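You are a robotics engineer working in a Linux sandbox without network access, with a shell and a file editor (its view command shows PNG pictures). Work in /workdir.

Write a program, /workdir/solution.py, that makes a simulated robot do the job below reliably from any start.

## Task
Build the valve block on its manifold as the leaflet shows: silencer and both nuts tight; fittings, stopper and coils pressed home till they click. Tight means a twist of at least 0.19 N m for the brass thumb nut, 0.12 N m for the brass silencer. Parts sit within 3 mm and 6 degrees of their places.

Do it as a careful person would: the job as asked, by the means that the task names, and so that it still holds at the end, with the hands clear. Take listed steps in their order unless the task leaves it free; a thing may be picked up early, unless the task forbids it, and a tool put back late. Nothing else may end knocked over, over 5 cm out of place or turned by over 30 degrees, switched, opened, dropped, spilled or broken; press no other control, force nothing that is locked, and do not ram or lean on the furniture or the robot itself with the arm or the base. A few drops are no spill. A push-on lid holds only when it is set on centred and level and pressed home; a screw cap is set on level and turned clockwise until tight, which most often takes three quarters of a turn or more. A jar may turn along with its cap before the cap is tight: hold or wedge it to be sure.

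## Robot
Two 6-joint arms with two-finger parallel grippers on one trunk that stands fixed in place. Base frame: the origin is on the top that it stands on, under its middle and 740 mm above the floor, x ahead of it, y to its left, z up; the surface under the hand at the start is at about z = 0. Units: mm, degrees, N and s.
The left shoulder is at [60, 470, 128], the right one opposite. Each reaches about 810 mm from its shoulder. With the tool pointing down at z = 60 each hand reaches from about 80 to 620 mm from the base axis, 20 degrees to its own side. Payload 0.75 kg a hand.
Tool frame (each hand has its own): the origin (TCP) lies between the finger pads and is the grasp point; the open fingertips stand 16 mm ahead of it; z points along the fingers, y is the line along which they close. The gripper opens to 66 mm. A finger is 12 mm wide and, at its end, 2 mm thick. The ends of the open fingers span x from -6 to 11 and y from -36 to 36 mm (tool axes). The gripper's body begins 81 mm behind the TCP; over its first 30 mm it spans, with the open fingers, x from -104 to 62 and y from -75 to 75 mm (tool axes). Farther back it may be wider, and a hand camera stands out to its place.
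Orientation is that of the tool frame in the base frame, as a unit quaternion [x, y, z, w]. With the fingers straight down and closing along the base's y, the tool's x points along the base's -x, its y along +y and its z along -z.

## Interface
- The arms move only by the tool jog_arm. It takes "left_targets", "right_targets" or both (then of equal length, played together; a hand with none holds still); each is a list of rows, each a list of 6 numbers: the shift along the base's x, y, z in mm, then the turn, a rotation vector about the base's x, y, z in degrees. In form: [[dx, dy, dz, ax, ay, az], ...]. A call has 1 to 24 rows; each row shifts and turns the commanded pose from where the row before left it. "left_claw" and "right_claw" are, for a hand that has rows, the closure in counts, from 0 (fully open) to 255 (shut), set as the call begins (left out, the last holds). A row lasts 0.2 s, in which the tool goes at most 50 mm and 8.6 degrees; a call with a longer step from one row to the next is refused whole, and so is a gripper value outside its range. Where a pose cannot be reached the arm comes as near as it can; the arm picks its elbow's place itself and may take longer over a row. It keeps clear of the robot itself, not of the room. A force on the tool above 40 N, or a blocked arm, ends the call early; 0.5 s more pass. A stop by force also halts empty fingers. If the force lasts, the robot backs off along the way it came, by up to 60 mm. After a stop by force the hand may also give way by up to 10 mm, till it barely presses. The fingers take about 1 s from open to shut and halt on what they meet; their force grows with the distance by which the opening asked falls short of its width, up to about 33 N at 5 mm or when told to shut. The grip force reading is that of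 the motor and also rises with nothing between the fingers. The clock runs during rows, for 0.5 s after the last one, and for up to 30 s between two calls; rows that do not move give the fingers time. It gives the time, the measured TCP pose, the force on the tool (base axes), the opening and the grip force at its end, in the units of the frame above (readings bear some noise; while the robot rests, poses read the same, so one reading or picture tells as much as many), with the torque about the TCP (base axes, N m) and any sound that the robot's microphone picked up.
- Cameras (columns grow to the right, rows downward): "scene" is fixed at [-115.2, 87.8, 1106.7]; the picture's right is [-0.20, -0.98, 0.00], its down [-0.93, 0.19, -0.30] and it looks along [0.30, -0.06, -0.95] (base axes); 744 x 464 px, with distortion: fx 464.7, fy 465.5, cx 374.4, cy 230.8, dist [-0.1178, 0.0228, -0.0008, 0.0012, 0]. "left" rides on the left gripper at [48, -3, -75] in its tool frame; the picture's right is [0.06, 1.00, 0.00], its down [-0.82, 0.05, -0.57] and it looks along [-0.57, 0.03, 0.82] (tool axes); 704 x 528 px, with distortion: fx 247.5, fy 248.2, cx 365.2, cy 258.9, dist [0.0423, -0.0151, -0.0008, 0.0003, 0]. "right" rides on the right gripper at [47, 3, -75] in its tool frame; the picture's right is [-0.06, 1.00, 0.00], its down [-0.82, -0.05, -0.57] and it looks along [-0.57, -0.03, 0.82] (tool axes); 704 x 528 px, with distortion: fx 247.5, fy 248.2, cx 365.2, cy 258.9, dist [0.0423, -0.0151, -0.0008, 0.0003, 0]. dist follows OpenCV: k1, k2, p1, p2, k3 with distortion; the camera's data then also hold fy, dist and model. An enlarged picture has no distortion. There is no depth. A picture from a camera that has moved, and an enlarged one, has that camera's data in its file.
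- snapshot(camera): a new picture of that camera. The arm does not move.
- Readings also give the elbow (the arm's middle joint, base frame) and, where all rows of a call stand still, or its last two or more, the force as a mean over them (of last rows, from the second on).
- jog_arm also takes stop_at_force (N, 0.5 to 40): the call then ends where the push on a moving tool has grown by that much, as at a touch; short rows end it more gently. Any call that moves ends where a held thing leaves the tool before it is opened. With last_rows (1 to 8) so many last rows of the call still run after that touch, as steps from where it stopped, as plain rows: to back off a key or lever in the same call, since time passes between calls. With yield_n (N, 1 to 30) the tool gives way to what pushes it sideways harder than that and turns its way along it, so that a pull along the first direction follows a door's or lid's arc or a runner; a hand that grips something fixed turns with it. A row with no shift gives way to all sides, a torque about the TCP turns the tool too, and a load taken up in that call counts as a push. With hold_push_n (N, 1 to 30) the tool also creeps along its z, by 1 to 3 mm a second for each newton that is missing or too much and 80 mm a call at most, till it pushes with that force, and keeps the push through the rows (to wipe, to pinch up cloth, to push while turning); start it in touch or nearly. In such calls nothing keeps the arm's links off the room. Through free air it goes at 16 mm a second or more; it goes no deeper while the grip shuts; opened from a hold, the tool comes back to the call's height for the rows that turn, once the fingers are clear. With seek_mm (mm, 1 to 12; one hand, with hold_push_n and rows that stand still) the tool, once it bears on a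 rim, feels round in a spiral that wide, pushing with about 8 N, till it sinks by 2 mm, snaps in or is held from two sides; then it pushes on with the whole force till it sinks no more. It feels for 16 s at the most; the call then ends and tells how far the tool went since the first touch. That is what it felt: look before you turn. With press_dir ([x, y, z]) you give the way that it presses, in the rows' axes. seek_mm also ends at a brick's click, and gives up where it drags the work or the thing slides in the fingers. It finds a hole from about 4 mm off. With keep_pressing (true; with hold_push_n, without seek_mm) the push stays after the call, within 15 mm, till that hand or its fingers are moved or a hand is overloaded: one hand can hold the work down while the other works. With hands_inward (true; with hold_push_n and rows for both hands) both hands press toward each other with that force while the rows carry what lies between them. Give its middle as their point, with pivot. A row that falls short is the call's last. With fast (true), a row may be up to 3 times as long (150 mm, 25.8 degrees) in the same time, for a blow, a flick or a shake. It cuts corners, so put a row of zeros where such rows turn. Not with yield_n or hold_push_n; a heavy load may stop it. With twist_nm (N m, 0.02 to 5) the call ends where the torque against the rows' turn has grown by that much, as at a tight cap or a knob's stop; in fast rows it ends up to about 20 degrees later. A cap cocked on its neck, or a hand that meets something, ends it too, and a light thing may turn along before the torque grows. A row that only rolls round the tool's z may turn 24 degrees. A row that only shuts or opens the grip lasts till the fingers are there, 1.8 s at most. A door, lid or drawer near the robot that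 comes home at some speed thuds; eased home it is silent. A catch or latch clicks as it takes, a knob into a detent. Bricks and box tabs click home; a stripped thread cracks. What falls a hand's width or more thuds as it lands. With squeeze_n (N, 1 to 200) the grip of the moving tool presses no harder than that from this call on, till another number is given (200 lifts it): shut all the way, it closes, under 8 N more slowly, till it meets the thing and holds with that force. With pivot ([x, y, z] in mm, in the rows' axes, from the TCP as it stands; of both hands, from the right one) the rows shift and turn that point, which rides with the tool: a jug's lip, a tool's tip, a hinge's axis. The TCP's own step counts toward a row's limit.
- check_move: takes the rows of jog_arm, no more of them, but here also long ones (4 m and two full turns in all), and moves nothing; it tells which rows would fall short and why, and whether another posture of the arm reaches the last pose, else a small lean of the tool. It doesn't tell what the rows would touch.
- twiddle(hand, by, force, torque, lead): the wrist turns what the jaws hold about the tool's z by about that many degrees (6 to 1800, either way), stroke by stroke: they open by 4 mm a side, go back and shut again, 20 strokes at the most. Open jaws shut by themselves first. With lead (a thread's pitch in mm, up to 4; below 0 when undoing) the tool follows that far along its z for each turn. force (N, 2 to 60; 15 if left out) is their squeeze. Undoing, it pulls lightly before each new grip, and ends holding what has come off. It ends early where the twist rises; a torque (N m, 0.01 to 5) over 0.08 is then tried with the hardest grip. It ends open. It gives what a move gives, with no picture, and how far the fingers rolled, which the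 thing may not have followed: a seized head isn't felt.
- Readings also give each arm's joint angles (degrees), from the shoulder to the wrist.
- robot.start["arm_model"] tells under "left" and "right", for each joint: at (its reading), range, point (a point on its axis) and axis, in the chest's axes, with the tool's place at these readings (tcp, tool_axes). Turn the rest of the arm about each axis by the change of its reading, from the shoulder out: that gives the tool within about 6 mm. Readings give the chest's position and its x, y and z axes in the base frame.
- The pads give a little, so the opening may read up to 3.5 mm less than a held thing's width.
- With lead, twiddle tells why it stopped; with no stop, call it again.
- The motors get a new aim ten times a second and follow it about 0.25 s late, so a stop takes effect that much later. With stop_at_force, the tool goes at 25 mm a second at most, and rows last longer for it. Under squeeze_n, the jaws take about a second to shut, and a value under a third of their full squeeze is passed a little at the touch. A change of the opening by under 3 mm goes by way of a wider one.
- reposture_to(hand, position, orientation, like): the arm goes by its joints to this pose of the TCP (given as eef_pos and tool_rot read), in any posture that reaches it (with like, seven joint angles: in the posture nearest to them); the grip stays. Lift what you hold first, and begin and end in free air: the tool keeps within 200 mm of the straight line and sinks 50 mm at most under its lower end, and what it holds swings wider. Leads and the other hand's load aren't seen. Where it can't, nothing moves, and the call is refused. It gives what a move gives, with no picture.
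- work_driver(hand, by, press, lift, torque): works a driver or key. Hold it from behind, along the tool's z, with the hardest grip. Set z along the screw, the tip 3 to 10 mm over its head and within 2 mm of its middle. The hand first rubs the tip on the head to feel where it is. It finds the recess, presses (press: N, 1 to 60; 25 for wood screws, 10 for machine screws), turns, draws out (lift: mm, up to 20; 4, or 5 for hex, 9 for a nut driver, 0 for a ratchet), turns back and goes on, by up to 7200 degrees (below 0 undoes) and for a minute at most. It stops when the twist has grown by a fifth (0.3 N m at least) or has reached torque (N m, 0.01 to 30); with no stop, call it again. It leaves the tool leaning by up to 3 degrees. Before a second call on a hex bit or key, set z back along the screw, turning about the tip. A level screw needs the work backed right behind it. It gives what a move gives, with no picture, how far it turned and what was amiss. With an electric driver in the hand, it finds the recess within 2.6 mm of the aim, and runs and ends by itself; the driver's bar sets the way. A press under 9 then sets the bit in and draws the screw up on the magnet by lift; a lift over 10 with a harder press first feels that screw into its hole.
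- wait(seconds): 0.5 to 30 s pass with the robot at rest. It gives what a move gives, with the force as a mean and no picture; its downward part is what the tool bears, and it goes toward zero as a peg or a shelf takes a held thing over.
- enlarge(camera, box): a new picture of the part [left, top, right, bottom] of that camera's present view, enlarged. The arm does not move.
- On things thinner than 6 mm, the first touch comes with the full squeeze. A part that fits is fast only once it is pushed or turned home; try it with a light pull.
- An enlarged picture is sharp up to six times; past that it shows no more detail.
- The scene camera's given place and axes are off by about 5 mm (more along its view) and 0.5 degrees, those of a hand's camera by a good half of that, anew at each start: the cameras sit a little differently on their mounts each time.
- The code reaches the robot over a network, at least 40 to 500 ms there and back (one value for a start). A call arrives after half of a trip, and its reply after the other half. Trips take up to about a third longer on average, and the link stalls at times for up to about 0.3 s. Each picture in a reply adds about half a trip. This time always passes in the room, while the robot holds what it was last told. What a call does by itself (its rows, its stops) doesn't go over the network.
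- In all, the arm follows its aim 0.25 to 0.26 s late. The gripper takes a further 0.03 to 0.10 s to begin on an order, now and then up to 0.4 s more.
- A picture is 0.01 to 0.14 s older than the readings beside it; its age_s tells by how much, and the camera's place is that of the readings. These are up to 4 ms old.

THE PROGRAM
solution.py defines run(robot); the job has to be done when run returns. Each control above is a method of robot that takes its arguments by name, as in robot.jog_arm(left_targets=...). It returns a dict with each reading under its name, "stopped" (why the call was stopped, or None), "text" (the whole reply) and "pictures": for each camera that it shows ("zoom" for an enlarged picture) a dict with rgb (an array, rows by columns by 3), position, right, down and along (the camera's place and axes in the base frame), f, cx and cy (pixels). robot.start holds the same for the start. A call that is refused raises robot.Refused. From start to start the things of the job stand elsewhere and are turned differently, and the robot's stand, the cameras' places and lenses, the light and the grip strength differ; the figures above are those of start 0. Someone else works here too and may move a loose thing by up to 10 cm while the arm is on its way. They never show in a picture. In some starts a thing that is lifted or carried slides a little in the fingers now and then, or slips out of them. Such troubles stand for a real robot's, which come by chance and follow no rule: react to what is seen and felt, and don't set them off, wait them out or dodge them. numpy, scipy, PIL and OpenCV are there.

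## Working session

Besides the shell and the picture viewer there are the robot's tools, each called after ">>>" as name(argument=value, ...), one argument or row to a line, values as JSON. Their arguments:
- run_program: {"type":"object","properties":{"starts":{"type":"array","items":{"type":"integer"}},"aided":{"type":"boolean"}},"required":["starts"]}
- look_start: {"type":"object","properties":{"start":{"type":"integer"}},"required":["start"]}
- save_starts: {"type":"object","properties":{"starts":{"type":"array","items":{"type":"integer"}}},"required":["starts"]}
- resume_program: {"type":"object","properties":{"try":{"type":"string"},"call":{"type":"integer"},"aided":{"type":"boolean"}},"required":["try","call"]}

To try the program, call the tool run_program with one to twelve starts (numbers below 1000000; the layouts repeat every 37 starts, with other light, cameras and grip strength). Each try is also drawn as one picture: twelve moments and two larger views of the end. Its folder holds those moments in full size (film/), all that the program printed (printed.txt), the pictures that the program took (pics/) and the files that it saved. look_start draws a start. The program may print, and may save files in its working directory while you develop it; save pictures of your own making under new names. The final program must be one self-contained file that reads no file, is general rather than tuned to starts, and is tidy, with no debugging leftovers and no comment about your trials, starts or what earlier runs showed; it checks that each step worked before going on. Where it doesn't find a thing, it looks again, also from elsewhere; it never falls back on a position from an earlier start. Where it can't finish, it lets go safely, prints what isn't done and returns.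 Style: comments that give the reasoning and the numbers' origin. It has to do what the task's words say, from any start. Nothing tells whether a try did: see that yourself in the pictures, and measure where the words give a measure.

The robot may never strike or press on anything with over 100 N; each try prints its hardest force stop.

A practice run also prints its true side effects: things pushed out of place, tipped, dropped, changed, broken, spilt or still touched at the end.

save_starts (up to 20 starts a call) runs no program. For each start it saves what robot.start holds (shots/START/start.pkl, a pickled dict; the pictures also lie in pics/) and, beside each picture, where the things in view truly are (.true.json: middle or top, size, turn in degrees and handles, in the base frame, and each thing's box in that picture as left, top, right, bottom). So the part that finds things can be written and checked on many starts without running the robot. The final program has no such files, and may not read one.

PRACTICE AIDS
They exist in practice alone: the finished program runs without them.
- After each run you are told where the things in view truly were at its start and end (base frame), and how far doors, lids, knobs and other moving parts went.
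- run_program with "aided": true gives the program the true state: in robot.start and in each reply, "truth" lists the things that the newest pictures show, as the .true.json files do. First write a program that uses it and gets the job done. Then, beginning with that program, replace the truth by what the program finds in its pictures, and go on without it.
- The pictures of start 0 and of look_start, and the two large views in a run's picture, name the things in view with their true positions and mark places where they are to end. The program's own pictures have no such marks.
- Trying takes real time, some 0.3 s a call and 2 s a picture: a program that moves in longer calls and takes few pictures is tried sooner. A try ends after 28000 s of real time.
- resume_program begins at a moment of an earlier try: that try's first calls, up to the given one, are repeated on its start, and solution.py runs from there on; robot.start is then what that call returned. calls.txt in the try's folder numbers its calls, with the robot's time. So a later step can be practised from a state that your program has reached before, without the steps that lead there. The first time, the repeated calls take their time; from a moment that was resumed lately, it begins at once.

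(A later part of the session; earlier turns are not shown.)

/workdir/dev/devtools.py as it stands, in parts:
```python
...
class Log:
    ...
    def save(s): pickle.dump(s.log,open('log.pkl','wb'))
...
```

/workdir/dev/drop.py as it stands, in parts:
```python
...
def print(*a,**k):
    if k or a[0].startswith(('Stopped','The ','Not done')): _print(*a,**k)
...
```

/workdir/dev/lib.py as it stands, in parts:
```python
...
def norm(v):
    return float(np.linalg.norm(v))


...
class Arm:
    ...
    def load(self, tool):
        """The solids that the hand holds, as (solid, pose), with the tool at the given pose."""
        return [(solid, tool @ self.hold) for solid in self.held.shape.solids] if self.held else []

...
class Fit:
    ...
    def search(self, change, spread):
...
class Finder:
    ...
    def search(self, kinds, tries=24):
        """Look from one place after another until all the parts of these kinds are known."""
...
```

>>> run_program(
  starts=[234,235,236,237,238,239,240,241,242,243,244,245],
  aided=false,
)

```text
start 234: the program ran to its end; ended at 1468 s after 1162 calls; force stops 0; side effects: none; picture: runs/048_start234/film.png
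truly, at the start (base frame, mm): orange seal plate middle [337.0, 32.0, 4.0], turned 153.0 degrees; orange seal plate middle [234.0, 458.0, 4.0], turned -98.0 degrees; orange seal plate middle [268.0, 274.0, 4.0], turned -111.0 degrees; orange seal plate middle [68.0, 80.0, 4.0], turned -139.0 degrees; blue valve middle [179.0, 276.0, 23.0], turned 29.0 degrees; green valve middle [12.0, 274.0, 23.0], turned -150.0 degrees; yellow valve middle [181.0, 378.0, 23.0], turned -116.0 degrees; white blanking block middle [94.0, -39.0, 14.0], turned -45.0 degrees; clamping strap middle [358.0, 243.0, 5.0], turned -91.0 degrees; black coil middle [303.0, -173.0, 13.0], turned -166.0 degrees; black coil middle [108.0, -150.0, 13.0], turned -3.0 degrees; brass thumb nut middle [415.0, -3.0, 9.0], turned 127.0 degrees; brass thumb nut middle [9.0, -246.0, 9.0], turned 102.0 degrees; blue air fitting middle [315.0, -438.0, 16.0], turned 42.0 degrees; blue air fitting middle [174.0, -425.0, 16.0], turned 172.0 degrees; blue air fitting middle [342.0, -231.0, 16.0], turned 73.0 degrees
truly, at the end (base frame, mm): orange seal plate middle [261.0, -41.0, 30.0], turned -90.0 degrees; orange seal plate middle [261.0, 1.0, 30.0], turned -90.0 degrees; orange seal plate middle [261.0, 43.0, 30.0], turned -90.0 degrees; orange seal plate middle [261.0, -83.0, 30.0], turned -90.0 degrees; blue valve middle [261.0, 43.0, 57.0], turned -90.0 degrees; green valve middle [261.0, 1.0, 57.0], turned -91.0 degrees; yellow valve middle [262.0, -41.0, 57.0], turned -90.0 degrees; white blanking block middle [261.0, -83.0, 48.0], turned 90.0 degrees; clamping strap middle [248.0, -19.0, 67.0], turned -90.0 degrees; black coil middle [278.0, -41.0, 75.0], turned 88.0 degrees; black coil middle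 [277.0, 43.0, 75.0], turned 88.0 degrees; black coil middle [277.0, 1.0, 75.0], turned 83.0 degrees; brass thumb nut middle [249.0, 80.0, 81.0], turned -119.0 degrees; brass thumb nut middle [249.0, -120.0, 81.0], turned 24.0 degrees; blue air fitting middle [213.0, 1.0, 32.0], turned 116.0 degrees; blue air fitting middle [213.0, -41.0, 32.0], turned 173.0 degrees
Trying the fitting 3 again: the right arm was stopped: the pose is out of its reach.
silencer - tight: the fingers slipped on it at 0.39 N m
fitting 1 - clicked home
fitting 2 - clicked home
fitting 3 - clicked home
stopper - clicked home
seal 1 - in its place
seal 2 - in its place
seal 3 - in its place
seal 4 - in its place
blue valve - in its place
green valve - in its place
yellow valve - in its place
blanking block - in its place
strap - in its place
left nut - tight: the fingers slipped on it at 0.40 N m
right nut - tight: the fingers slipped on it at 0.40 N m
coil 1 - clicked home
coil 2 - clicked home
coil 3 - clicked home
The valve block is built.

start 235: the program ran to its end; ended at 1399 s after 939 calls; force stops 0; side effects: none; picture: runs/048_start235/film.png
truly, at the start (base frame, mm): orange seal plate middle [150.0, 58.0, 4.0], turned 159.0 degrees; orange seal plate middle [314.0, 307.0, 4.0], turned 38.0 degrees; orange seal plate middle [175.0, 255.0, 4.0], turned 171.0 degrees; orange seal plate middle [393.0, 461.0, 4.0], turned -30.0 degrees; blue valve middle [325.0, 420.0, 23.0], turned -137.0 degrees; green valve middle [371.0, 202.0, 23.0], turned -14.0 degrees; yellow valve middle [414.0, 306.0, 23.0], turned -88.0 degrees; white blanking block middle [437.0, 235.0, 14.0], turned 175.0 degrees; clamping strap middle [476.0, 236.0, 5.0], turned -91.0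 degrees; black coil middle [360.0, -227.0, 13.0], turned 2.0 degrees; black coil middle [240.0, -5.0, 13.0], turned -96.0 degrees; black coil middle [561.0, -237.0, 13.0], turned -19.0 degrees; brass thumb nut middle [449.0, 25.0, 9.0], turned 58.0 degrees; brass thumb nut middle [418.0, -293.0, 9.0], turned -153.0 degrees; blue air fitting middle [225.0, -171.0, 16.0], turned -165.0 degrees; blue air fitting middle [481.0, -331.0, 16.0], turned -84.0 degrees
truly, at the end (base frame, mm): orange seal plate middle [361.0, 1.0, 30.0], turned 90.0 degrees; orange seal plate middle [361.0, 43.0, 30.0], turned 90.0 degrees; orange seal plate middle [361.0, -83.0, 30.0], turned 90.0 degrees; orange seal plate middle [361.0, -41.0, 30.0], turned -90.0 degrees; blue valve middle [361.0, 43.0, 57.0], turned -90.0 degrees; green valve middle [361.0, 1.0, 57.0], turned -91.0 degrees; yellow valve middle [361.0, -41.0, 57.0], turned -90.0 degrees; white blanking block middle [361.0, -83.0, 48.0], turned -90.0 degrees; clamping strap middle [348.0, -19.0, 67.0], turned -90.0 degrees; black coil middle [377.0, 1.0, 75.0], turned -47.0 degrees; black coil middle [377.0, 43.0, 75.0], turned -51.0 degrees; black coil middle [377.0, -41.0, 75.0], turned 83.0 degrees; brass thumb nut middle [349.0, 80.0, 81.0], turned 21.0 degrees; brass thumb nut middle [349.0, -120.0, 81.0], turned -158.0 degrees; blue air fitting middle [313.0, 1.0, 32.0], turned -151.0 degrees; blue air fitting middle [313.0, 43.0, 32.0], turned -25.0 degrees
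silencer - tight: the fingers slipped on it at 0.41 N m
fitting 1 - clicked home
fitting 2 - clicked home
fitting 3 - clicked home
stopper - clicked home
seal 1 - in its place
seal 2 - in its place
seal 3 - in its place
seal 4 - in its place
blue valve - in its place
green valve - in its place
yellow valve - in its place
blanking block - in its place
strap - in its place
left nut - tight: the fingers slipped on it at 0.44 N m
right nut - tight: the fingers slipped on it at 0.40 N m
coil 1 - clicked home
coil 2 - clicked home
coil 3 - clicked home
The valve block is built.

start 236: the program ran to its end; ended at 1671 s after 1209 calls; force stops 0; side effects: none; picture: runs/048_start236/film.png
truly, at the start (base frame, mm): orange seal plate middle [289.0, 251.0, 4.0], turned 26.0 degrees; orange seal plate middle [-35.0, 160.0, 4.0], turned -10.0 degrees; orange seal plate middle [434.0, 429.0, 4.0], turned 9.0 degrees; orange seal plate middle [176.0, 320.0, 4.0], turned -89.0 degrees; blue valve middle [89.0, 142.0, 23.0], turned -19.0 degrees; green valve middle [184.0, 419.0, 23.0], turned -33.0 degrees; yellow valve middle [277.0, 477.0, 23.0], turned 179.0 degrees; white blanking block middle [288.0, 326.0, 14.0], turned 145.0 degrees; clamping strap middle [364.0, 258.0, 5.0], turned 101.0 degrees; black coil middle [154.0, 153.0, 13.0], turned -125.0 degrees; black coil middle [6.0, -93.0, 13.0], turned -171.0 degrees; black coil middle [357.0, -95.0, 13.0], turned -35.0 degrees; brass thumb nut middle [341.0, -330.0, 9.0], turned -88.0 degrees; brass thumb nut middle [336.0, 17.0, 9.0], turned -31.0 degrees; blue air fitting middle [158.0, 201.0, 16.0], turned -23.0 degrees; blue air fitting middle [234.0, -144.0, 16.0], turned -85.0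 degrees
truly, at the end (base frame, mm): orange seal plate middle [261.0, 59.0, 30.0], turned 89.0 degrees; orange seal plate middle [261.0, 17.0, 30.0], turned -90.0 degrees; orange seal plate middle [261.0, 101.0, 30.0], turned 89.0 degrees; orange seal plate middle [261.0, 143.0, 30.0], turned -91.0 degrees; blue valve middle [261.0, 143.0, 57.0], turned -90.0 degrees; green valve middle [261.0, 101.0, 57.0], turned -90.0 degrees; yellow valve middle [261.0, 59.0, 57.0], turned -91.0 degrees; white blanking block middle [261.0, 17.0, 48.0], turned 90.0 degrees; clamping strap middle [248.0, 81.0, 67.0], turned 90.0 degrees; black coil middle [277.0, 143.0, 75.0], turned -125.0 degrees; black coil middle [277.0, 59.0, 75.0], turned 52.0 degrees; black coil middle [277.0, 101.0, 75.0], turned 22.0 degrees; brass thumb nut middle [249.0, -20.0, 81.0], turned -75.0 degrees; brass thumb nut middle [249.0, 180.0, 81.0], turned -105.0 degrees; blue air fitting middle [213.0, 143.0, 32.0], turned -40.0 degrees; blue air fitting middle [213.0, 101.0, 32.0], turned -90.0 degrees
Trying the green valve again: the left arm was stopped on its way: the pose is out of its reach.
Trying the green valve again: the left arm was stopped: the pose is out of its reach.
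Trying the green valve again: the left arm was stopped on its way: the pose is out of its reach.
Trying the green valve again: the left arm was stopped: the pose is out of its reach.
Trying the green valve again: the left arm was stopped: the pose is out of its reach.
Trying the green valve again: the left arm was stopped: the pose is out of its reach.
silencer - tight: the fingers slipped on it at 0.30 N m
fitting 1 - clicked home
fitting 2 - clicked home
fitting 3 - clicked home
stopper - clicked home
seal 1 - in its place
seal 2 - in its place
seal 3 - in its place
seal 4 - in its place
blue valve - in its place
green valve - in its place
yellow valve - in its place
blanking block - in its place
strap - in its place
left nut - tight: the fingers slipped on it at 0.31 N m
right nut - tight: the fingers slipped on it at 0.33 N m
coil 1 - clicked home
coil 2 - clicked home
coil 3 - clicked home
The valve block is built.

start 237: the program ran to its end; ended at 1501 s after 940 calls; force stops 0; side effects: none; picture: runs/048_start237/film.png
truly, at the start (base frame, mm): orange seal plate middle [202.0, 18.0, 4.0], turned -104.0 degrees; orange seal plate middle [402.0, 289.0, 4.0], turned 111.0 degrees; orange seal plate middle [500.0, 258.0, 4.0], turned -22.0 degrees; orange seal plate middle [209.0, 292.0, 4.0], turned -133.0 degrees; blue valve middle [243.0, 419.0, 23.0], turned 80.0 degrees; green valve middle [404.0, 163.0, 23.0], turned -46.0 degrees; yellow valve middle [329.0, 162.0, 23.0], turned 173.0 degrees; white blanking block middle [454.0, 87.0, 14.0], turned 159.0 degrees; clamping strap middle [400.0, 424.0, 5.0], turned -150.0 degrees; black coil middle [221.0, -137.0, 13.0], turned 158.0 degrees; black coil middle [473.0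, -72.0, 13.0], turned -33.0 degrees; black coil middle [267.0, 23.0, 13.0], turned -88.0 degrees; brass thumb nut middle [474.0, -143.0, 9.0], turned -11.0 degrees; brass thumb nut middle [564.0, -302.0, 9.0], turned 155.0 degrees; blue air fitting middle [376.0, -253.0, 16.0], turned 166.0 degrees; blue air fitting middle [488.0, -199.0, 16.0], turned 162.0 degrees
truly, at the end (base frame, mm): orange seal plate middle [361.0, -41.0, 30.0], turned -90.0 degrees; orange seal plate middle [361.0, 1.0, 30.0], turned 90.0 degrees; orange seal plate middle [361.0, -83.0, 30.0], turned -90.0 degrees; orange seal plate middle [361.0, 43.0, 30.0], turned -90.0 degrees; blue valve middle [361.0, 43.0, 57.0], turned -90.0 degrees; green valve middle [361.0, 1.0, 57.0], turned -90.0 degrees; yellow valve middle [361.0, -41.0, 57.0], turned -91.0 degrees; white blanking block middle [361.0, -83.0, 48.0], turned -91.0 degrees; clamping strap middle [348.0, -19.0, 67.0], turned 90.0 degrees; black coil middle [377.0, 1.0, 75.0], turned 99.0 degrees; black coil middle [377.0, -41.0, 75.0], turned -77.0 degrees; black coil middle [377.0, 43.0, 75.0], turned -102.0 degrees; brass thumb nut middle [349.0, 80.0, 81.0], turned 17.0 degrees; brass thumb nut middle [349.0, -120.0, 81.0], turned -100.0 degrees; blue air fitting middle [313.0, 43.0, 32.0], turned -149.0 degrees; blue air fitting middle [313.0, -41.0, 32.0], turned 162.0 degrees
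silencer - tight: the fingers slipped on it at 0.37 N m
fitting 1 - clicked home
fitting 2 - clicked home
fitting 3 - clicked home
stopper - clicked home
seal 1 - in its place
seal 2 - in its place
seal 3 - in its place
seal 4 - in its place
blue valve - in its place
green valve - in its place
yellow valve - in its place
blanking block - in its place
strap - in its place
left nut - tight: the fingers slipped on it at 0.35 N m
right nut - tight: the fingers slipped on it at 0.36 N m
coil 1 - clicked home
coil 2 - clicked home
coil 3 - clicked home
The valve block is built.

start 238: the program ran to its end; ended at 1536 s after 1109 calls; force stops 0; side effects: none; picture: runs/048_start238/film.png
truly, at the start (base frame, mm): orange seal plate middle [300.0, 423.0, 4.0], turned -140.0 degrees; orange seal plate middle [434.0, 108.0, 4.0], turned 43.0 degrees; orange seal plate middle [458.0, 431.0, 4.0], turned 159.0 degrees; orange seal plate middle [421.0, 183.0, 4.0], turned -69.0 degrees; blue valve middle [101.0, 35.0, 23.0], turned 15.0 degrees; green valve middle [449.0, -4.0, 23.0], turned -52.0 degrees; yellow valve middle [447.0, 283.0, 23.0], turned 118.0 degrees; white blanking block middle [66.0, 336.0, 14.0], turned 19.0 degrees; clamping strap middle [159.0, 251.0, 5.0], turned 9.0 degrees; black coil middle [149.0, -31.0, 13.0], turned -19.0 degrees; black coil middle [456.0, -274.0, 13.0], turned 14.0 degrees; black coil middle [419.0, -357.0, 13.0], turned 160.0 degrees; brass thumb nut middle [373.0, 133.0, 9.0], turned 177.0 degrees; brass thumb nut middle [156.0, -310.0, 9.0], turned -112.0 degrees; blue air fitting middle [296.0, -230.0, 16.0], turned -57.0 degrees; blue air fitting middle [395.0, -220.0, 16.0], turned 28.0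 degrees
truly, at the end (base frame, mm): orange seal plate middle [311.0, 1.0, 30.0], turned -91.0 degrees; orange seal plate middle [311.0, 43.0, 30.0], turned -90.0 degrees; orange seal plate middle [311.0, -41.0, 30.0], turned 89.0 degrees; orange seal plate middle [311.0, -83.0, 30.0], turned -90.0 degrees; blue valve middle [311.0, 43.0, 57.0], turned -90.0 degrees; green valve middle [311.0, 1.0, 57.0], turned -90.0 degrees; yellow valve middle [311.0, -41.0, 57.0], turned -90.0 degrees; white blanking block middle [311.0, -83.0, 48.0], turned 90.0 degrees; clamping strap middle [298.0, -19.0, 67.0], turned -90.0 degrees; black coil middle [327.0, 43.0, 75.0], turned 38.0 degrees; black coil middle [327.0, -41.0, 75.0], turned -63.0 degrees; black coil middle [327.0, 1.0, 75.0], turned 135.0 degrees; brass thumb nut middle [299.0, 80.0, 81.0], turned 101.0 degrees; brass thumb nut middle [299.0, -120.0, 81.0], turned -148.0 degrees; blue air fitting middle [263.0, -41.0, 32.0], turned 9.0 degrees; blue air fitting middle [263.0, 43.0, 32.0], turned 54.0 degrees
Trying the fitting 2 again: the fitting slipped out of the fingers.
Trying the yellow valve again: the yellow valve slipped out of the fingers.
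silencer - tight: the fingers slipped on it at 0.31 N m
fitting 1 - clicked home
fitting 2 - clicked home
fitting 3 - clicked home
stopper - clicked home
seal 1 - in its place
seal 2 - in its place
seal 3 - in its place
seal 4 - in its place
blue valve - in its place
green valve - in its place
yellow valve - in its place
blanking block - in its place
strap - in its place
left nut - tight: the fingers slipped on it at 0.31 N m
right nut - tight: the fingers slipped on it at 0.29 N m
coil 1 - clicked home
coil 2 - clicked home
coil 3 - clicked home
The valve block is built.

start 239: the program ran to its end; ended at 1944 s after 1122 calls; force stops 0; side effects: none; picture: runs/048_start239/film.png
truly, at the start (base frame, mm): orange seal plate middle [110.0, 179.0, 4.0], turned 77.0 degrees; orange seal plate middle [511.0, 370.0, 4.0], turned 144.0 degrees; orange seal plate middle [362.0, 146.0, 4.0], turned 126.0 degrees; orange seal plate middle [8.0, 299.0, 4.0], turned -140.0 degrees; blue valve middle [335.0, 253.0, 23.0], turned -165.0 degrees; green valve middle [368.0, 523.0, 23.0], turned -161.0 degrees; yellow valve middle [291.0, 358.0, 23.0], turned -157.0 degrees; white blanking block middle [355.0, -25.0, 14.0], turned 130.0 degrees; clamping strap middle [405.0, 363.0, 5.0], turned -94.0 degrees; black coil middle [342.0, -105.0, 13.0], turned -164.0 degrees; black coil middle [125.0, 40.0, 13.0], turned -69.0 degrees; black coil middle [110.0, -218.0, 13.0], turned 55.0 degrees; brass thumb nut middle [267.0, -372.0, 9.0], turned -16.0 degrees; brass thumb nut middle [504.0, -221.0, 9.0], turned 177.0 degrees; blue air fitting middle [89.0, -327.0, 16.0], turned -16.0 degrees; blue air fitting middle [288.0, -150.0, 16.0], turned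 116.0 degrees
truly, at the end (base frame, mm): orange seal plate middle [261.0, 144.0, 30.0], turned 90.0 degrees; orange seal plate middle [261.0, 17.0, 30.0], turned 90.0 degrees; orange seal plate middle [261.0, 102.0, 30.0], turned 90.0 degrees; orange seal plate middle [261.0, 59.0, 30.0], turned -90.0 degrees; blue valve middle [260.0, 143.0, 57.0], turned -90.0 degrees; green valve middle [261.0, 102.0, 57.0], turned -90.0 degrees; yellow valve middle [260.0, 59.0, 57.0], turned -90.0 degrees; white blanking block middle [261.0, 17.0, 48.0], turned 90.0 degrees; clamping strap middle [248.0, 81.0, 67.0], turned 90.0 degrees; black coil middle [277.0, 102.0, 75.0], turned -92.0 degrees; black coil middle [276.0, 143.0, 75.0], turned -59.0 degrees; black coil middle [276.0, 59.0, 75.0], turned -19.0 degrees; brass thumb nut middle [249.0, -20.0, 81.0], turned -3.0 degrees; brass thumb nut middle [249.0, 180.0, 81.0], turned -158.0 degrees; blue air fitting middle [213.0, 59.0, 32.0], turned -106.0 degrees; blue air fitting middle [213.0, 101.0, 32.0], turned 141.0 degrees
silencer - tight: the fingers slipped on it at 0.38 N m
fitting 1 - clicked home
fitting 2 - clicked home
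fitting 3 - clicked home
stopper - clicked home
seal 1 - in its place
seal 2 - in its place
seal 3 - in its place
seal 4 - in its place
blue valve - in its place
green valve - in its place
yellow valve - in its place
blanking block - in its place
strap - in its place
left nut - tight: the fingers slipped on it at 0.40 N m
right nut - tight: the fingers slipped on it at 0.34 N m
coil 1 - clicked home
coil 2 - clicked home
coil 3 - clicked home
The valve block is built.

start 240: the program ran to its end; ended at 1768 s after 1166 calls; force stops 0; side effects: none; picture: runs/048_start240/film.png
truly, at the start (base frame, mm): orange seal plate middle [155.0, -43.0, 4.0], turned 179.0 degrees; orange seal plate middle [177.0, 375.0, 4.0], turned -40.0 degrees; orange seal plate middle [363.0, 205.0, 4.0], turned -60.0 degrees; orange seal plate middle [291.0, 422.0, 4.0], turned -5.0 degrees; blue valve middle [453.0, 269.0, 23.0], turned -64.0 degrees; green valve middle [357.0, 518.0, 23.0], turned 9.0 degrees; yellow valve middle [281.0, 336.0, 23.0], turned 63.0 degrees; clamping strap middle [416.0, -8.0, 5.0], turned -120.0 degrees; black coil middle [390.0, -202.0, 13.0], turned 9.0 degrees; black coil middle [347.0, -203.0, 13.0], turned 63.0 degrees; black coil middle [104.0, -132.0, 13.0], turned -114.0 degrees; brass thumb nut middle [379.0, 127.0, 9.0], turned 64.0 degrees; brass thumb nut middle [355.0, -352.0, 9.0], turned 27.0 degrees; blue air fitting middle [459.0, -239.0, 16.0], turned 158.0 degrees; blue air fitting middle [189.0, -111.0, 16.0], turned -46.0 degrees; blue air fitting middle [322.0, -253.0, 16.0], turned -26.0 degrees
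truly, at the end (base frame, mm): orange seal plate middle [311.0, 52.0, 30.0], turned -90.0 degrees; orange seal plate middle [311.0, -33.0, 30.0], turned -89.0 degrees; orange seal plate middle [311.0, 93.0, 30.0], turned -90.0 degrees; blue valve middle [310.0, 93.0, 57.0], turned -90.0 degrees; green valve middle [311.0, 51.0, 57.0], turned -91.0 degrees; yellow valve middle [311.0, 9.0, 57.0], turned -90.0 degrees; white blanking block middle [311.0, -33.0, 48.0], turned 89.0 degrees; clamping strap middle [298.0, 29.0, 67.0], turned -90.0 degrees; black coil middle [327.0, 9.0, 75.0], turned -43.0 degrees; black coil middle [327.0, 51.0, 75.0], turned 29.0 degrees; black coil middle [326.0, 93.0, 75.0], turned 140.0 degrees; brass thumb nut middle [299.0, 130.0, 81.0], turned -27.0 degrees; brass thumb nut middle [299.0, -70.0, 81.0], turned 24.0 degrees; blue air fitting middle [263.0, 9.0, 32.0], turned 157.0 degrees; blue air fitting middle [263.0, 93.0, 32.0], turned -46.0 degrees; blue air fitting middle [263.0, 51.0, 32.0], turned 9.0 degrees
silencer - tight: the fingers slipped on it at 0.26 N m
fitting 1 - clicked home
fitting 2 - clicked home
fitting 3 - clicked home
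stopper - clicked home
seal 1 - in its place
seal 2 - in its place
seal 3 - in its place
seal 4 - in its place
blue valve - in its place
green valve - in its place
yellow valve - in its place
blanking block - in its place
strap - in its place
left nut - tight: the fingers slipped on it at 0.24 N m
right nut - tight: the fingers slipped on it at 0.27 N m
coil 1 - clicked home
coil 2 - clicked home
coil 3 - clicked home
The valve block is built.

start 241: the program ran to its end; ended at 1986 s after 1473 calls; force stops 0; side effects: none; picture: runs/048_start241/film.png
truly, at the start (base frame, mm): orange seal plate middle [329.0, 65.0, 4.0], turned -1.0 degrees; orange seal plate middle [181.0, 517.0, 4.0], turned -169.0 degrees; orange seal plate middle [123.0, 327.0, 4.0], turned 99.0 degrees; orange seal plate middle [361.0, 494.0, 4.0], turned 53.0 degrees; blue valve middle [93.0, 232.0, 23.0], turned -67.0 degrees; green valve middle [45.0, 110.0, 23.0], turned -85.0 degrees; yellow valve middle [401.0, 55.0, 23.0], turned 116.0 degrees; white blanking block middle [210.0, 374.0, 14.0], turned -132.0 degrees; clamping strap middle [376.0, 261.0, 5.0], turned -93.0 degrees; black coil middle [319.0, -175.0, 13.0], turned 45.0 degrees; black coil middle [252.0, -285.0, 13.0], turned -44.0 degrees; black coil middle [392.0, -139.0, 13.0], turned 72.0 degrees; brass thumb nut middle [369.0, -244.0, 9.0], turned 51.0 degrees; brass thumb nut middle [364.0, -83.0, 9.0], turned -149.0 degrees; blue air fitting middle [-4.0, -183.0, 16.0], turned 18.0 degrees; blue air fitting middle [130.0, -355.0, 16.0], turned 137.0 degrees
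truly, at the end (base frame, mm): orange seal plate middle [261.0, 51.0, 30.0], turned 90.0 degrees; orange seal plate middle [261.0, -33.0, 30.0], turned -90.0 degrees; orange seal plate middle [261.0, 9.0, 30.0], turned -90.0 degrees; orange seal plate middle [261.0, 93.0, 30.0], turned 90.0 degrees; blue valve middle [260.0, 94.0, 57.0], turned -90.0 degrees; green valve middle [261.0, 51.0, 57.0], turned -90.0 degrees; yellow valve middle [261.0, 9.0, 57.0], turned -90.0 degrees; white blanking block middle [261.0, -33.0, 48.0], turned -90.0 degrees; clamping strap middle [248.0, 31.0, 67.0], turned -90.0 degrees; black coil middle [276.0, 94.0, 75.0], turned 102.0 degrees; black coil middle [277.0, 9.0, 75.0], turned -91.0 degrees; black coil middle [277.0, 51.0, 75.0], turned 26.0 degrees; brass thumb nut middle [249.0, -70.0, 81.0], turned 43.0 degrees; brass thumb nut middle [249.0, 130.0, 81.0], turned -179.0 degrees; blue air fitting middle [213.0, 51.0, 32.0], turned -12.0 degrees; blue air fitting middle [213.0, 9.0, 32.0], turned 146.0 degrees
silencer - tight: the fingers slipped on it at 0.23 N m
fitting 1 - clicked home
fitting 2 - clicked home
fitting 3 - clicked home
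stopper - clicked home
seal 1 - in its place
seal 2 - in its place
seal 3 - in its place
seal 4 - in its place
blue valve - in its place
green valve - in its place
yellow valve - in its place
blanking block - in its place
strap - in its place
left nut - tight: the fingers slipped on it at 0.29 N m
right nut - tight: the fingers slipped on it at 0.24 N m
coil 1 - clicked home
coil 2 - clicked home
coil 3 - clicked home
The valve block is built.

start 242: the program ran to its end; ended at 1524 s after 1044 calls; force stops 0; side effects: none; picture: runs/048_start242/film.png
truly, at the start (base frame, mm): orange seal plate middle [131.0, 283.0, 4.0], turned 30.0 degrees; orange seal plate middle [260.0, 120.0, 4.0], turned 14.0 degrees; orange seal plate middle [230.0, 422.0, 4.0], turned -142.0 degrees; orange seal plate middle [302.0, 425.0, 4.0], turned -33.0 degrees; blue valve middle [260.0, 286.0, 23.0], turned -179.0 degrees; green valve middle [208.0, 46.0, 23.0], turned 147.0 degrees; yellow valve middle [326.0, 343.0, 23.0], turned 52.0 degrees; white blanking block middle [544.0, 290.0, 14.0], turned 27.0 degrees; clamping strap middle [407.0, 188.0, 5.0], turned 125.0 degrees; black coil middle [222.0, -33.0, 13.0], turned -89.0 degrees; black coil middle [487.0, -51.0, 13.0], turned 65.0 degrees; black coil middle [264.0, -69.0, 13.0], turned -27.0 degrees; brass thumb nut middle [226.0, -201.0, 9.0], turned 162.0 degrees; brass thumb nut middle [481.0, -243.0, 9.0], turned 91.0 degrees; blue air fitting middle [113.0, -292.0, 16.0], turned -68.0 degrees; blue air fitting middle [508.0, -171.0, 16.0], turned 53.0 degrees
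truly, at the end (base frame, mm): orange seal plate middle [361.0, 43.0, 30.0], turned 90.0 degrees; orange seal plate middle [361.0, 1.0, 30.0], turned 90.0 degrees; orange seal plate middle [361.0, -83.0, 30.0], turned 90.0 degrees; orange seal plate middle [361.0, -41.0, 30.0], turned 90.0 degrees; blue valve middle [361.0, 43.0, 57.0], turned -89.0 degrees; green valve middle [361.0, 1.0, 57.0], turned -90.0 degrees; yellow valve middle [361.0, -41.0, 57.0], turned -91.0 degrees; white blanking block middle [361.0, -83.0, 48.0], turned 89.0 degrees; clamping strap middle [348.0, -19.0, 67.0], turned 90.0 degrees; black coil middle [377.0, 43.0, 75.0], turned -26.0 degrees; black coil middle [377.0, -41.0, 75.0], turned 20.0 degrees; black coil middle [377.0, 1.0, 75.0], turned -43.0 degrees; brass thumb nut middle [349.0, 80.0, 81.0], turned 171.0 degrees; brass thumb nut middle [349.0, -120.0, 81.0], turned 45.0 degrees; blue air fitting middle [313.0, 1.0, 32.0], turned -83.0 degrees; blue air fitting middle [313.0, -41.0, 32.0], turned 41.0 degrees
Trying the right nut again: the thumb nut is gone from its place.
silencer - tight: the fingers slipped on it at 0.41 N m
fitting 1 - clicked home
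fitting 2 - clicked home
fitting 3 - clicked home
stopper - clicked home
seal 1 - in its place
seal 2 - in its place
seal 3 - in its place
seal 4 - in its place
blue valve - in its place
green valve - in its place
yellow valve - in its place
blanking block - in its place
strap - in its place
left nut - tight: the fingers slipped on it at 0.43 N m
right nut - tight: the fingers slipped on it at 0.39 N m
coil 1 - clicked home
coil 2 - clicked home
coil 3 - clicked home
The valve block is built.

start 243: the program ran to its end; ended at 2026 s after 1183 calls; force stops 0; side effects: none; picture: runs/048_start243/film.png
truly, at the start (base frame, mm): orange seal plate middle [366.0, 524.0, 4.0], turned 134.0 degrees; orange seal plate middle [453.0, 185.0, 4.0], turned -115.0 degrees; orange seal plate middle [158.0, 313.0, 4.0], turned 71.0 degrees; orange seal plate middle [178.0, 382.0, 4.0], turned -122.0 degrees; blue valve middle [233.0, 86.0, 23.0], turned -137.0 degrees; green valve middle [367.0, 268.0, 23.0], turned 178.0 degrees; yellow valve middle [226.0, 198.0, 23.0], turned -112.0 degrees; white blanking block middle [345.0, 342.0, 14.0], turned 76.0 degrees; clamping strap middle [432.0, 364.0, 5.0], turned 87.0 degrees; black coil middle [440.0, 43.0, 13.0], turned 175.0 degrees; black coil middle [238.0, -30.0, 13.0], turned -171.0 degrees; black coil middle [414.0, -164.0, 13.0], turned -58.0 degrees; brass thumb nut middle [454.0, -12.0, 9.0], turned -113.0 degrees; brass thumb nut middle [469.0, -172.0, 9.0], turned -5.0 degrees; blue air fitting middle [428.0, 126.0, 16.0], turned 123.0 degrees; blue air fitting middle [337.0, -192.0, 16.0], turned 150.0 degrees
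truly, at the end (base frame, mm): orange seal plate middle [361.0, 143.0, 30.0], turned 90.0 degrees; orange seal plate middle [361.0, 59.0, 30.0], turned -90.0 degrees; orange seal plate middle [361.0, 101.0, 30.0], turned 90.0 degrees; orange seal plate middle [361.0, 17.0, 30.0], turned -90.0 degrees; blue valve middle [361.0, 143.0, 57.0], turned -90.0 degrees; green valve middle [361.0, 101.0, 57.0], turned -89.0 degrees; yellow valve middle [361.0, 59.0, 57.0], turned -90.0 degrees; white blanking block middle [361.0, 17.0, 48.0], turned 90.0 degrees; clamping strap middle [349.0, 81.0, 67.0], turned 90.0 degrees; black coil middle [377.0, 101.0, 75.0], turned -168.0 degrees; black coil middle [377.0, 143.0, 75.0], turned -113.0 degrees; black coil middle [377.0, 59.0, 75.0], turned 45.0 degrees; brass thumb nut middle [349.0, 180.0, 81.0], turned -166.0 degrees; brass thumb nut middle [349.0, -20.0, 81.0], turned -14.0 degrees; blue air fitting middle [313.0, 143.0, 32.0], turned 84.0 degrees; blue air fitting middle [313.0, 59.0, 32.0], turned -174.0 degrees
silencer - tight: the fingers slipped on it at 0.43 N m
fitting 1 - clicked home
fitting 2 - clicked home
fitting 3 - clicked home
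stopper - clicked home
seal 1 - in its place
seal 2 - in its place
seal 3 - in its place
seal 4 - in its place
blue valve - in its place
green valve - in its place
yellow valve - in its place
blanking block - in its place
strap - in its place
left nut - tight: the fingers slipped on it at 0.41 N m
right nut - tight: the fingers slipped on it at 0.42 N m
coil 1 - clicked home
coil 2 - clicked home
coil 3 - clicked home
The valve block is built.

start 244: the program ran to its end; ended at 1787 s after 1233 calls; force stops 0; side effects: none; picture: runs/048_start244/film.png
truly, at the start (base frame, mm): orange seal plate middle [113.0, 282.0, 4.0], turned 95.0 degrees; orange seal plate middle [213.0, 124.0, 4.0], turned 92.0 degrees; orange seal plate middle [268.0, 342.0, 4.0], turned -55.0 degrees; orange seal plate middle [232.0, 219.0, 4.0], turned -108.0 degrees; blue valve middle [468.0, 159.0, 23.0], turned 9.0 degrees; green valve middle [344.0, 272.0, 23.0], turned -102.0 degrees; yellow valve middle [318.0, 476.0, 23.0], turned -88.0 degrees; white blanking block middle [383.0, 546.0, 14.0], turned 95.0 degrees; clamping strap middle [443.0, 420.0, 5.0], turned -90.0 degrees; black coil middle [138.0, -259.0, 13.0], turned -172.0 degrees; black coil middle [175.0, -5.0, 13.0], turned 21.0 degrees; black coil middle [330.0, -119.0, 13.0], turned -101.0 degrees; brass thumb nut middle [319.0, -350.0, 9.0], turned -28.0 degrees; brass thumb nut middle [393.0, -87.0, 9.0], turned -18.0 degrees; blue air fitting middle [441.0, -52.0, 16.0], turned -131.0 degrees; blue air fitting middle [473.0, -189.0, 16.0], turned -34.0 degrees
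truly, at the end (base frame, mm): orange seal plate middle [361.0, 17.0, 30.0], turned 90.0 degrees; orange seal plate middle [361.0, 101.0, 30.0], turned 90.0 degrees; orange seal plate middle [361.0, 59.0, 30.0], turned -90.0 degrees; orange seal plate middle [361.0, 143.0, 30.0], turned -90.0 degrees; blue valve middle [361.0, 143.0, 57.0], turned -90.0 degrees; green valve middle [361.0, 101.0, 57.0], turned -90.0 degrees; yellow valve middle [361.0, 59.0, 57.0], turned -90.0 degrees; white blanking block middle [361.0, 17.0, 48.0], turned -90.0 degrees; clamping strap middle [348.0, 81.0, 67.0], turned -90.0 degrees; black coil middle [377.0, 59.0, 75.0], turned -101.0 degrees; black coil middle [377.0, 143.0, 75.0], turned 141.0 degrees; black coil middle [377.0, 101.0, 75.0], turned 16.0 degrees; brass thumb nut middle [349.0, -20.0, 81.0], turned -67.0 degrees; brass thumb nut middle [349.0, 180.0, 81.0], turned -111.0 degrees; blue air fitting middle [313.0, 143.0, 32.0], turned -70.0 degrees; blue air fitting middle [313.0, 101.0, 32.0], turned -5.0 degrees
silencer - tight: the fingers slipped on it at 0.34 N m
fitting 1 - clicked home
fitting 2 - clicked home
fitting 3 - clicked home
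stopper - clicked home
seal 1 - in its place
seal 2 - in its place
seal 3 - in its place
seal 4 - in its place
blue valve - in its place
green valve - in its place
yellow valve - in its place
blanking block - in its place
strap - in its place
left nut - tight: the fingers slipped on it at 0.33 N m
right nut - tight: the fingers slipped on it at 0.30 N m
coil 1 - clicked home
coil 2 - clicked home
coil 3 - clicked home
The valve block is built.

start 245: the program ran to its end; ended at 1871 s after 1097 calls; force stops 0; side effects: none; picture: runs/048_start245/film.png
truly, at the start (base frame, mm): orange seal plate middle [239.0, 512.0, 4.0], turned -176.0 degrees; orange seal plate middle [411.0, 375.0, 4.0], turned 177.0 degrees; orange seal plate middle [188.0, 153.0, 4.0], turned 116.0 degrees; orange seal plate middle [265.0, 212.0, 4.0], turned -16.0 degrees; blue valve middle [34.0, 278.0, 23.0], turned -23.0 degrees; green valve middle [440.0, 3.0, 23.0], turned -61.0 degrees; yellow valve middle [399.0, 468.0, 23.0], turned 148.0 degrees; white blanking block middle [403.0, 116.0, 14.0], turned -135.0 degrees; clamping strap middle [386.0, 290.0, 5.0], turned 176.0 degrees; black coil middle [418.0, -90.0, 13.0], turned -150.0 degrees; black coil middle [217.0, -64.0, 13.0], turned -180.0 degrees; black coil middle [341.0, -178.0, 13.0], turned 15.0 degrees; brass thumb nut middle [126.0, -174.0, 9.0], turned 38.0 degrees; brass thumb nut middle [398.0, -161.0, 9.0], turned 167.0 degrees; blue air fitting middle [33.0, -325.0, 16.0], turned 57.0 degrees; blue air fitting middle [376.0, -84.0, 16.0], turned 24.0 degrees
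truly, at the end (base frame, mm): orange seal plate middle [311.0, -33.0, 30.0], turned 89.0 degrees; orange seal plate middle [311.0, 93.0, 30.0], turned -90.0 degrees; orange seal plate middle [311.0, 9.0, 30.0], turned 90.0 degrees; orange seal plate middle [312.0, 51.0, 30.0], turned 90.0 degrees; blue valve middle [311.0, 93.0, 57.0], turned -90.0 degrees; green valve middle [311.0, 51.0, 57.0], turned -90.0 degrees; yellow valve middle [311.0, 9.0, 57.0], turned -91.0 degrees; white blanking block middle [311.0, -33.0, 48.0], turned 90.0 degrees; clamping strap middle [298.0, 30.0, 67.0], turned 90.0 degrees; black coil middle [327.0, 51.0, 75.0], turned 180.0 degrees; black coil middle [327.0, 93.0, 75.0], turned 166.0 degrees; black coil middle [327.0, 9.0, 75.0], turned -30.0 degrees; brass thumb nut middle [299.0, -70.0, 81.0], turned -64.0 degrees; brass thumb nut middle [299.0, 130.0, 81.0], turned 177.0 degrees; blue air fitting middle [263.0, 9.0, 32.0], turned 27.0 degrees; blue air fitting middle [263.0, 51.0, 32.0], turned 89.0 degrees
silencer - tight: the fingers slipped on it at 0.26 N m
fitting 1 - clicked home
fitting 2 - clicked home
fitting 3 - clicked home
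stopper - clicked home
seal 1 - in its place
seal 2 - in its place
seal 3 - in its place
seal 4 - in its place
blue valve - in its place
green valve - in its place
yellow valve - in its place
blanking block - in its place
strap - in its place
left nut - tight: the fingers slipped on it at 0.28 N m
right nut - tight: the fingers slipped on it at 0.30 N m
coil 1 - clicked home
coil 2 - clicked home
coil 3 - clicked home
The valve block is built.
```

```bash
cd /workdir && cp solution.py bak/final_048.py && ls runs/048_start236 runs/048_start236/film | head -40; python3 -c "
from PIL import Image
print(Image.open('runs/048_start236/film.png').size)
import glob
for f in sorted(glob.glob('runs/048_start236/film/*')): 
    try: print(f, Image.open(f).size)
    except Exception as e: print(f)
"; ls runs/048_start236/pics | tail -5; head -5 runs/048_start236/calls.txt
```

```text
runs/048_start236:
calls.txt
film
film.png
pics
printed.txt
solution.py

runs/048_start236/film:
00_0s.png
01_58s.png
02_106s.png
03_177s.png
04_274s.png
05_420s.png
06_580s.png
07_753s.png
08_926s.png
09_1140s.png
10_1403s.png
11_1671s.png
(1280, 1000)
runs/048_start236/film/00_0s.png (640, 400)
runs/048_start236/film/01_58s.png (640, 400)
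runs/048_start236/film/02_106s.png (640, 400)
runs/048_start236/film/03_177s.png (640, 400)
runs/048_start236/film/04_274s.png (640, 400)
runs/048_start236/film/05_420s.png (640, 400)
runs/048_start236/film/06_580s.png (640, 400)
runs/048_start236/film/07_753s.png (640, 400)
runs/048_start236/film/08_926s.png (640, 400)
runs/048_start236/film/09_1140s.png (640, 400)
runs/048_start236/film/10_1403s.png (640, 400)
runs/048_start236/film/11_1671s.png (640, 400)
910_zoom.png
917_zoom.json
917_zoom.png
920_zoom.json
920_zoom.png
1 3.9 s jog_arm
2 6.2 s jog_arm
3 6.5 s snapshot
4 10.9 s jog_arm
5 11.1 s enlarge
```

View /workdir/runs/048_start238/film.png

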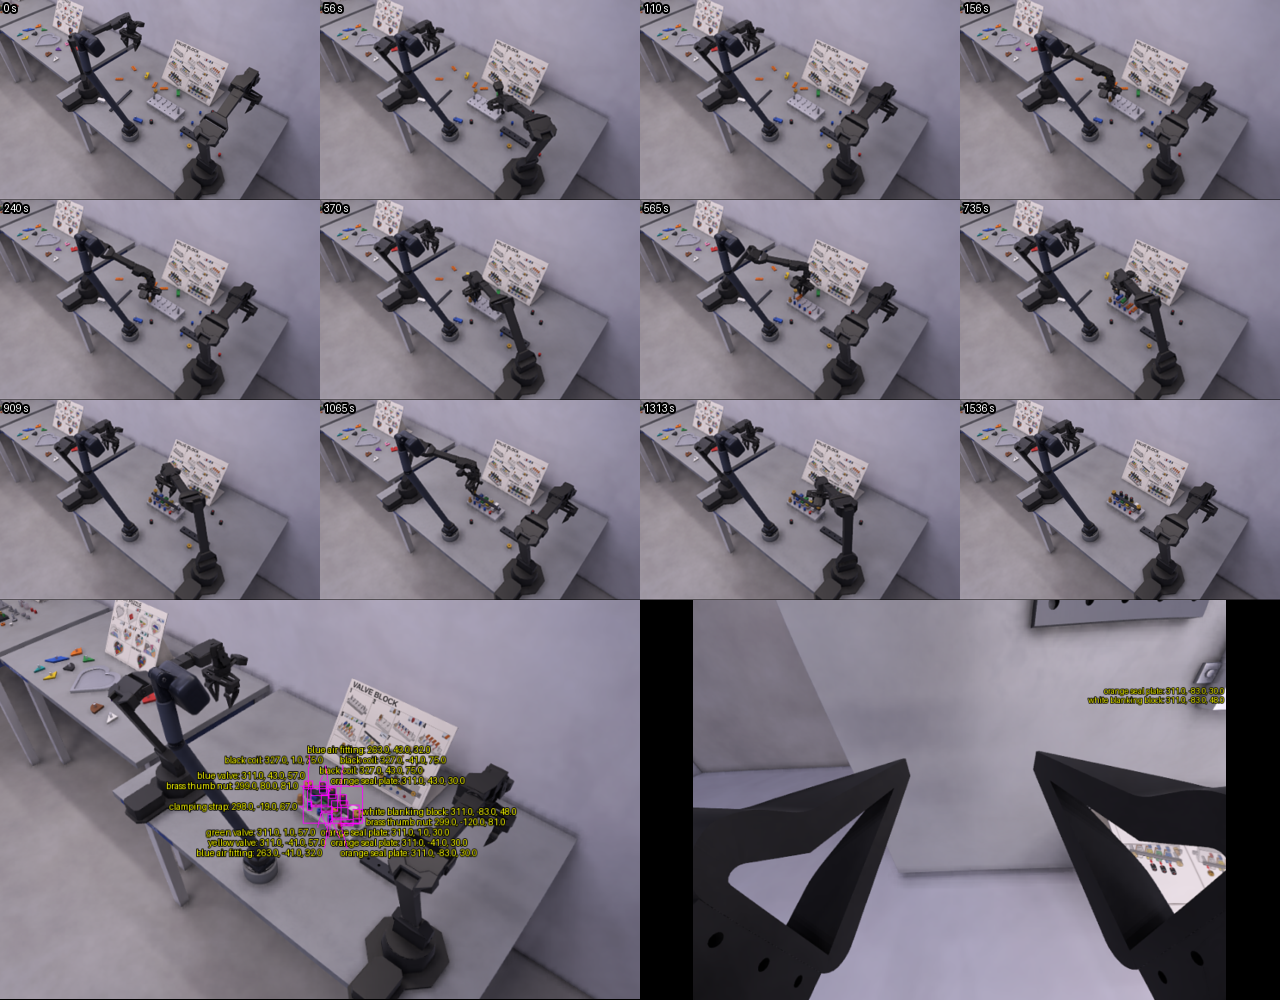

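```bash
cd /workdir && cat > /tmp/endm.py <<'E'
import glob,json,re,sys,numpy as np
from PIL import Image,ImageDraw
run=sys.argv[1]
M={234:(261,-20),235:(361,-20),236:(261,80),237:(361,-20),238:(311,-20),239:(261,80),240:(311,30),241:(261,30),242:(361,-20),243:(361,80),244:(361,80),245:(311,30)}
ims=[]
for s,(x,y) in M.items():
    d=f'runs/{run}_start{s}/pics'
    fs=sorted(glob.glob(d+'/*.json'),key=lambda f:int(re.search(r'/(\d+)_',f).group(1)))
    pts=np.array([[x-48,y+102,40],[x-48,y-63,30],[x-48,y+63,32],[x-48,y,32]],float)
    best=None
    for f in fs[-40:]:
        j=json.load(open(f))
        if 'position' not in j: continue
        im=Image.open(f[:-4]+'png')
        R=np.array([j['right'],j['down'],j['along']]); l=(pts-np.array(j['position']))@R.T
        if (l[:,2]<20).any(): continue
        px=l[:,:2]/l[:,2:]*j['f']+[j['cx'],j['cy']]
        if (px>15).all() and (px<np.array(im.size)-15).all() and j['position'][0]<x+0:
            sc=np.linalg.norm(px[0]-px[1])
            if best is None or sc*0.002+fs.index(f)*0.01>best[0]: best=(sc*0.002+fs.index(f)*0.01,f,px)
    print(s,best and best[1], len(fs))
    if best:
        im=Image.open(best[1][:-4]+'png').convert('RGB'); c=best[2].mean(0); r=max(np.ptp(best[2],axis=0).max()*0.85,80)
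        im=im.crop((int(c[0]-r),int(c[1]-r*.75),int(c[0]+r),int(c[1]+r*.75))).resize((480,360),Image.LANCZOS)
        ImageDraw.Draw(im).text((4,4),f'{s} {best[1].split("/")[-1]}',fill=(255,255,0)); ims.append(im)
W=Image.new('RGB',(480*4,360*3))
for k,im in enumerate(ims): W.paste(im,(k%4*480,k//4*360))
W.save('/tmp/m.png')
E
python3 /tmp/endm.py 048; cat runs/048_start236/pics/920_zoom.json | head -30
```

```text
234 runs/048_start234/pics/005_zoom.json 178
235 runs/048_start235/pics/021_zoom.json 159
236 runs/048_start236/pics/006_zoom.json 201
237 runs/048_start237/pics/692_zoom.json 163
238 runs/048_start238/pics/005_zoom.json 189
239 runs/048_start239/pics/734_zoom.json 175
240 runs/048_start240/pics/000_right.json 154
241 runs/048_start241/pics/647_zoom.json 188
242 runs/048_start242/pics/021_zoom.json 175
243 runs/048_start243/pics/564_zoom.json 178
244 runs/048_start244/pics/686_zoom.json 171
245 runs/048_start245/pics/761_zoom.json 177
{"position": [268.8, 136.9, 185.3], "right": [-0.9589, -0.2836, -0.0111], "down": [-0.2293, 0.7509, 0.6194], "along": [-0.1673, 0.5965, -0.785], "f": 422.0, "cx": 298.0, "cy": 427.8, "age_s": 0.101}
```

```bash
cd /workdir && sed -i "s#r'/(\\\\d+)_',f#r'pics/(\\\\d+)_',f#" /tmp/endm.py && grep -n "re.search" /tmp/endm.py && python3 /tmp/endm.py 048; ls runs/048_start234/pics | sort -n | tail -4; tail -3 runs/048_start234/calls.txt; grep -c -E "snapshot|enlarge" runs/048_start234/calls.txt
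```

```text
8:    fs=sorted(glob.glob(d+'/*.json'),key=lambda f:int(re.search(r'pics/(\d+)_',f).group(1)))
234 runs/048_start234/pics/818_right.json 178
235 runs/048_start235/pics/930_left.json 159
236 runs/048_start236/pics/1167_left.json 201
237 runs/048_start237/pics/692_zoom.json 163
238 runs/048_start238/pics/742_right.json 189
239 runs/048_start239/pics/734_zoom.json 175
240 runs/048_start240/pics/1177_zoom.json 154
241 runs/048_start241/pics/799_zoom.json 188
242 runs/048_start242/pics/784_zoom.json 175
243 runs/048_start243/pics/707_zoom.json 178
244 runs/048_start244/pics/686_zoom.json 171
245 runs/048_start245/pics/775_zoom.json 177
1218_zoom.json
1218_zoom.png
1224_zoom.json
1224_zoom.png
1160 1460.6 s enlarge
1161 1462.9 s jog_arm
1162 1467.5 s jog_arm
175
```

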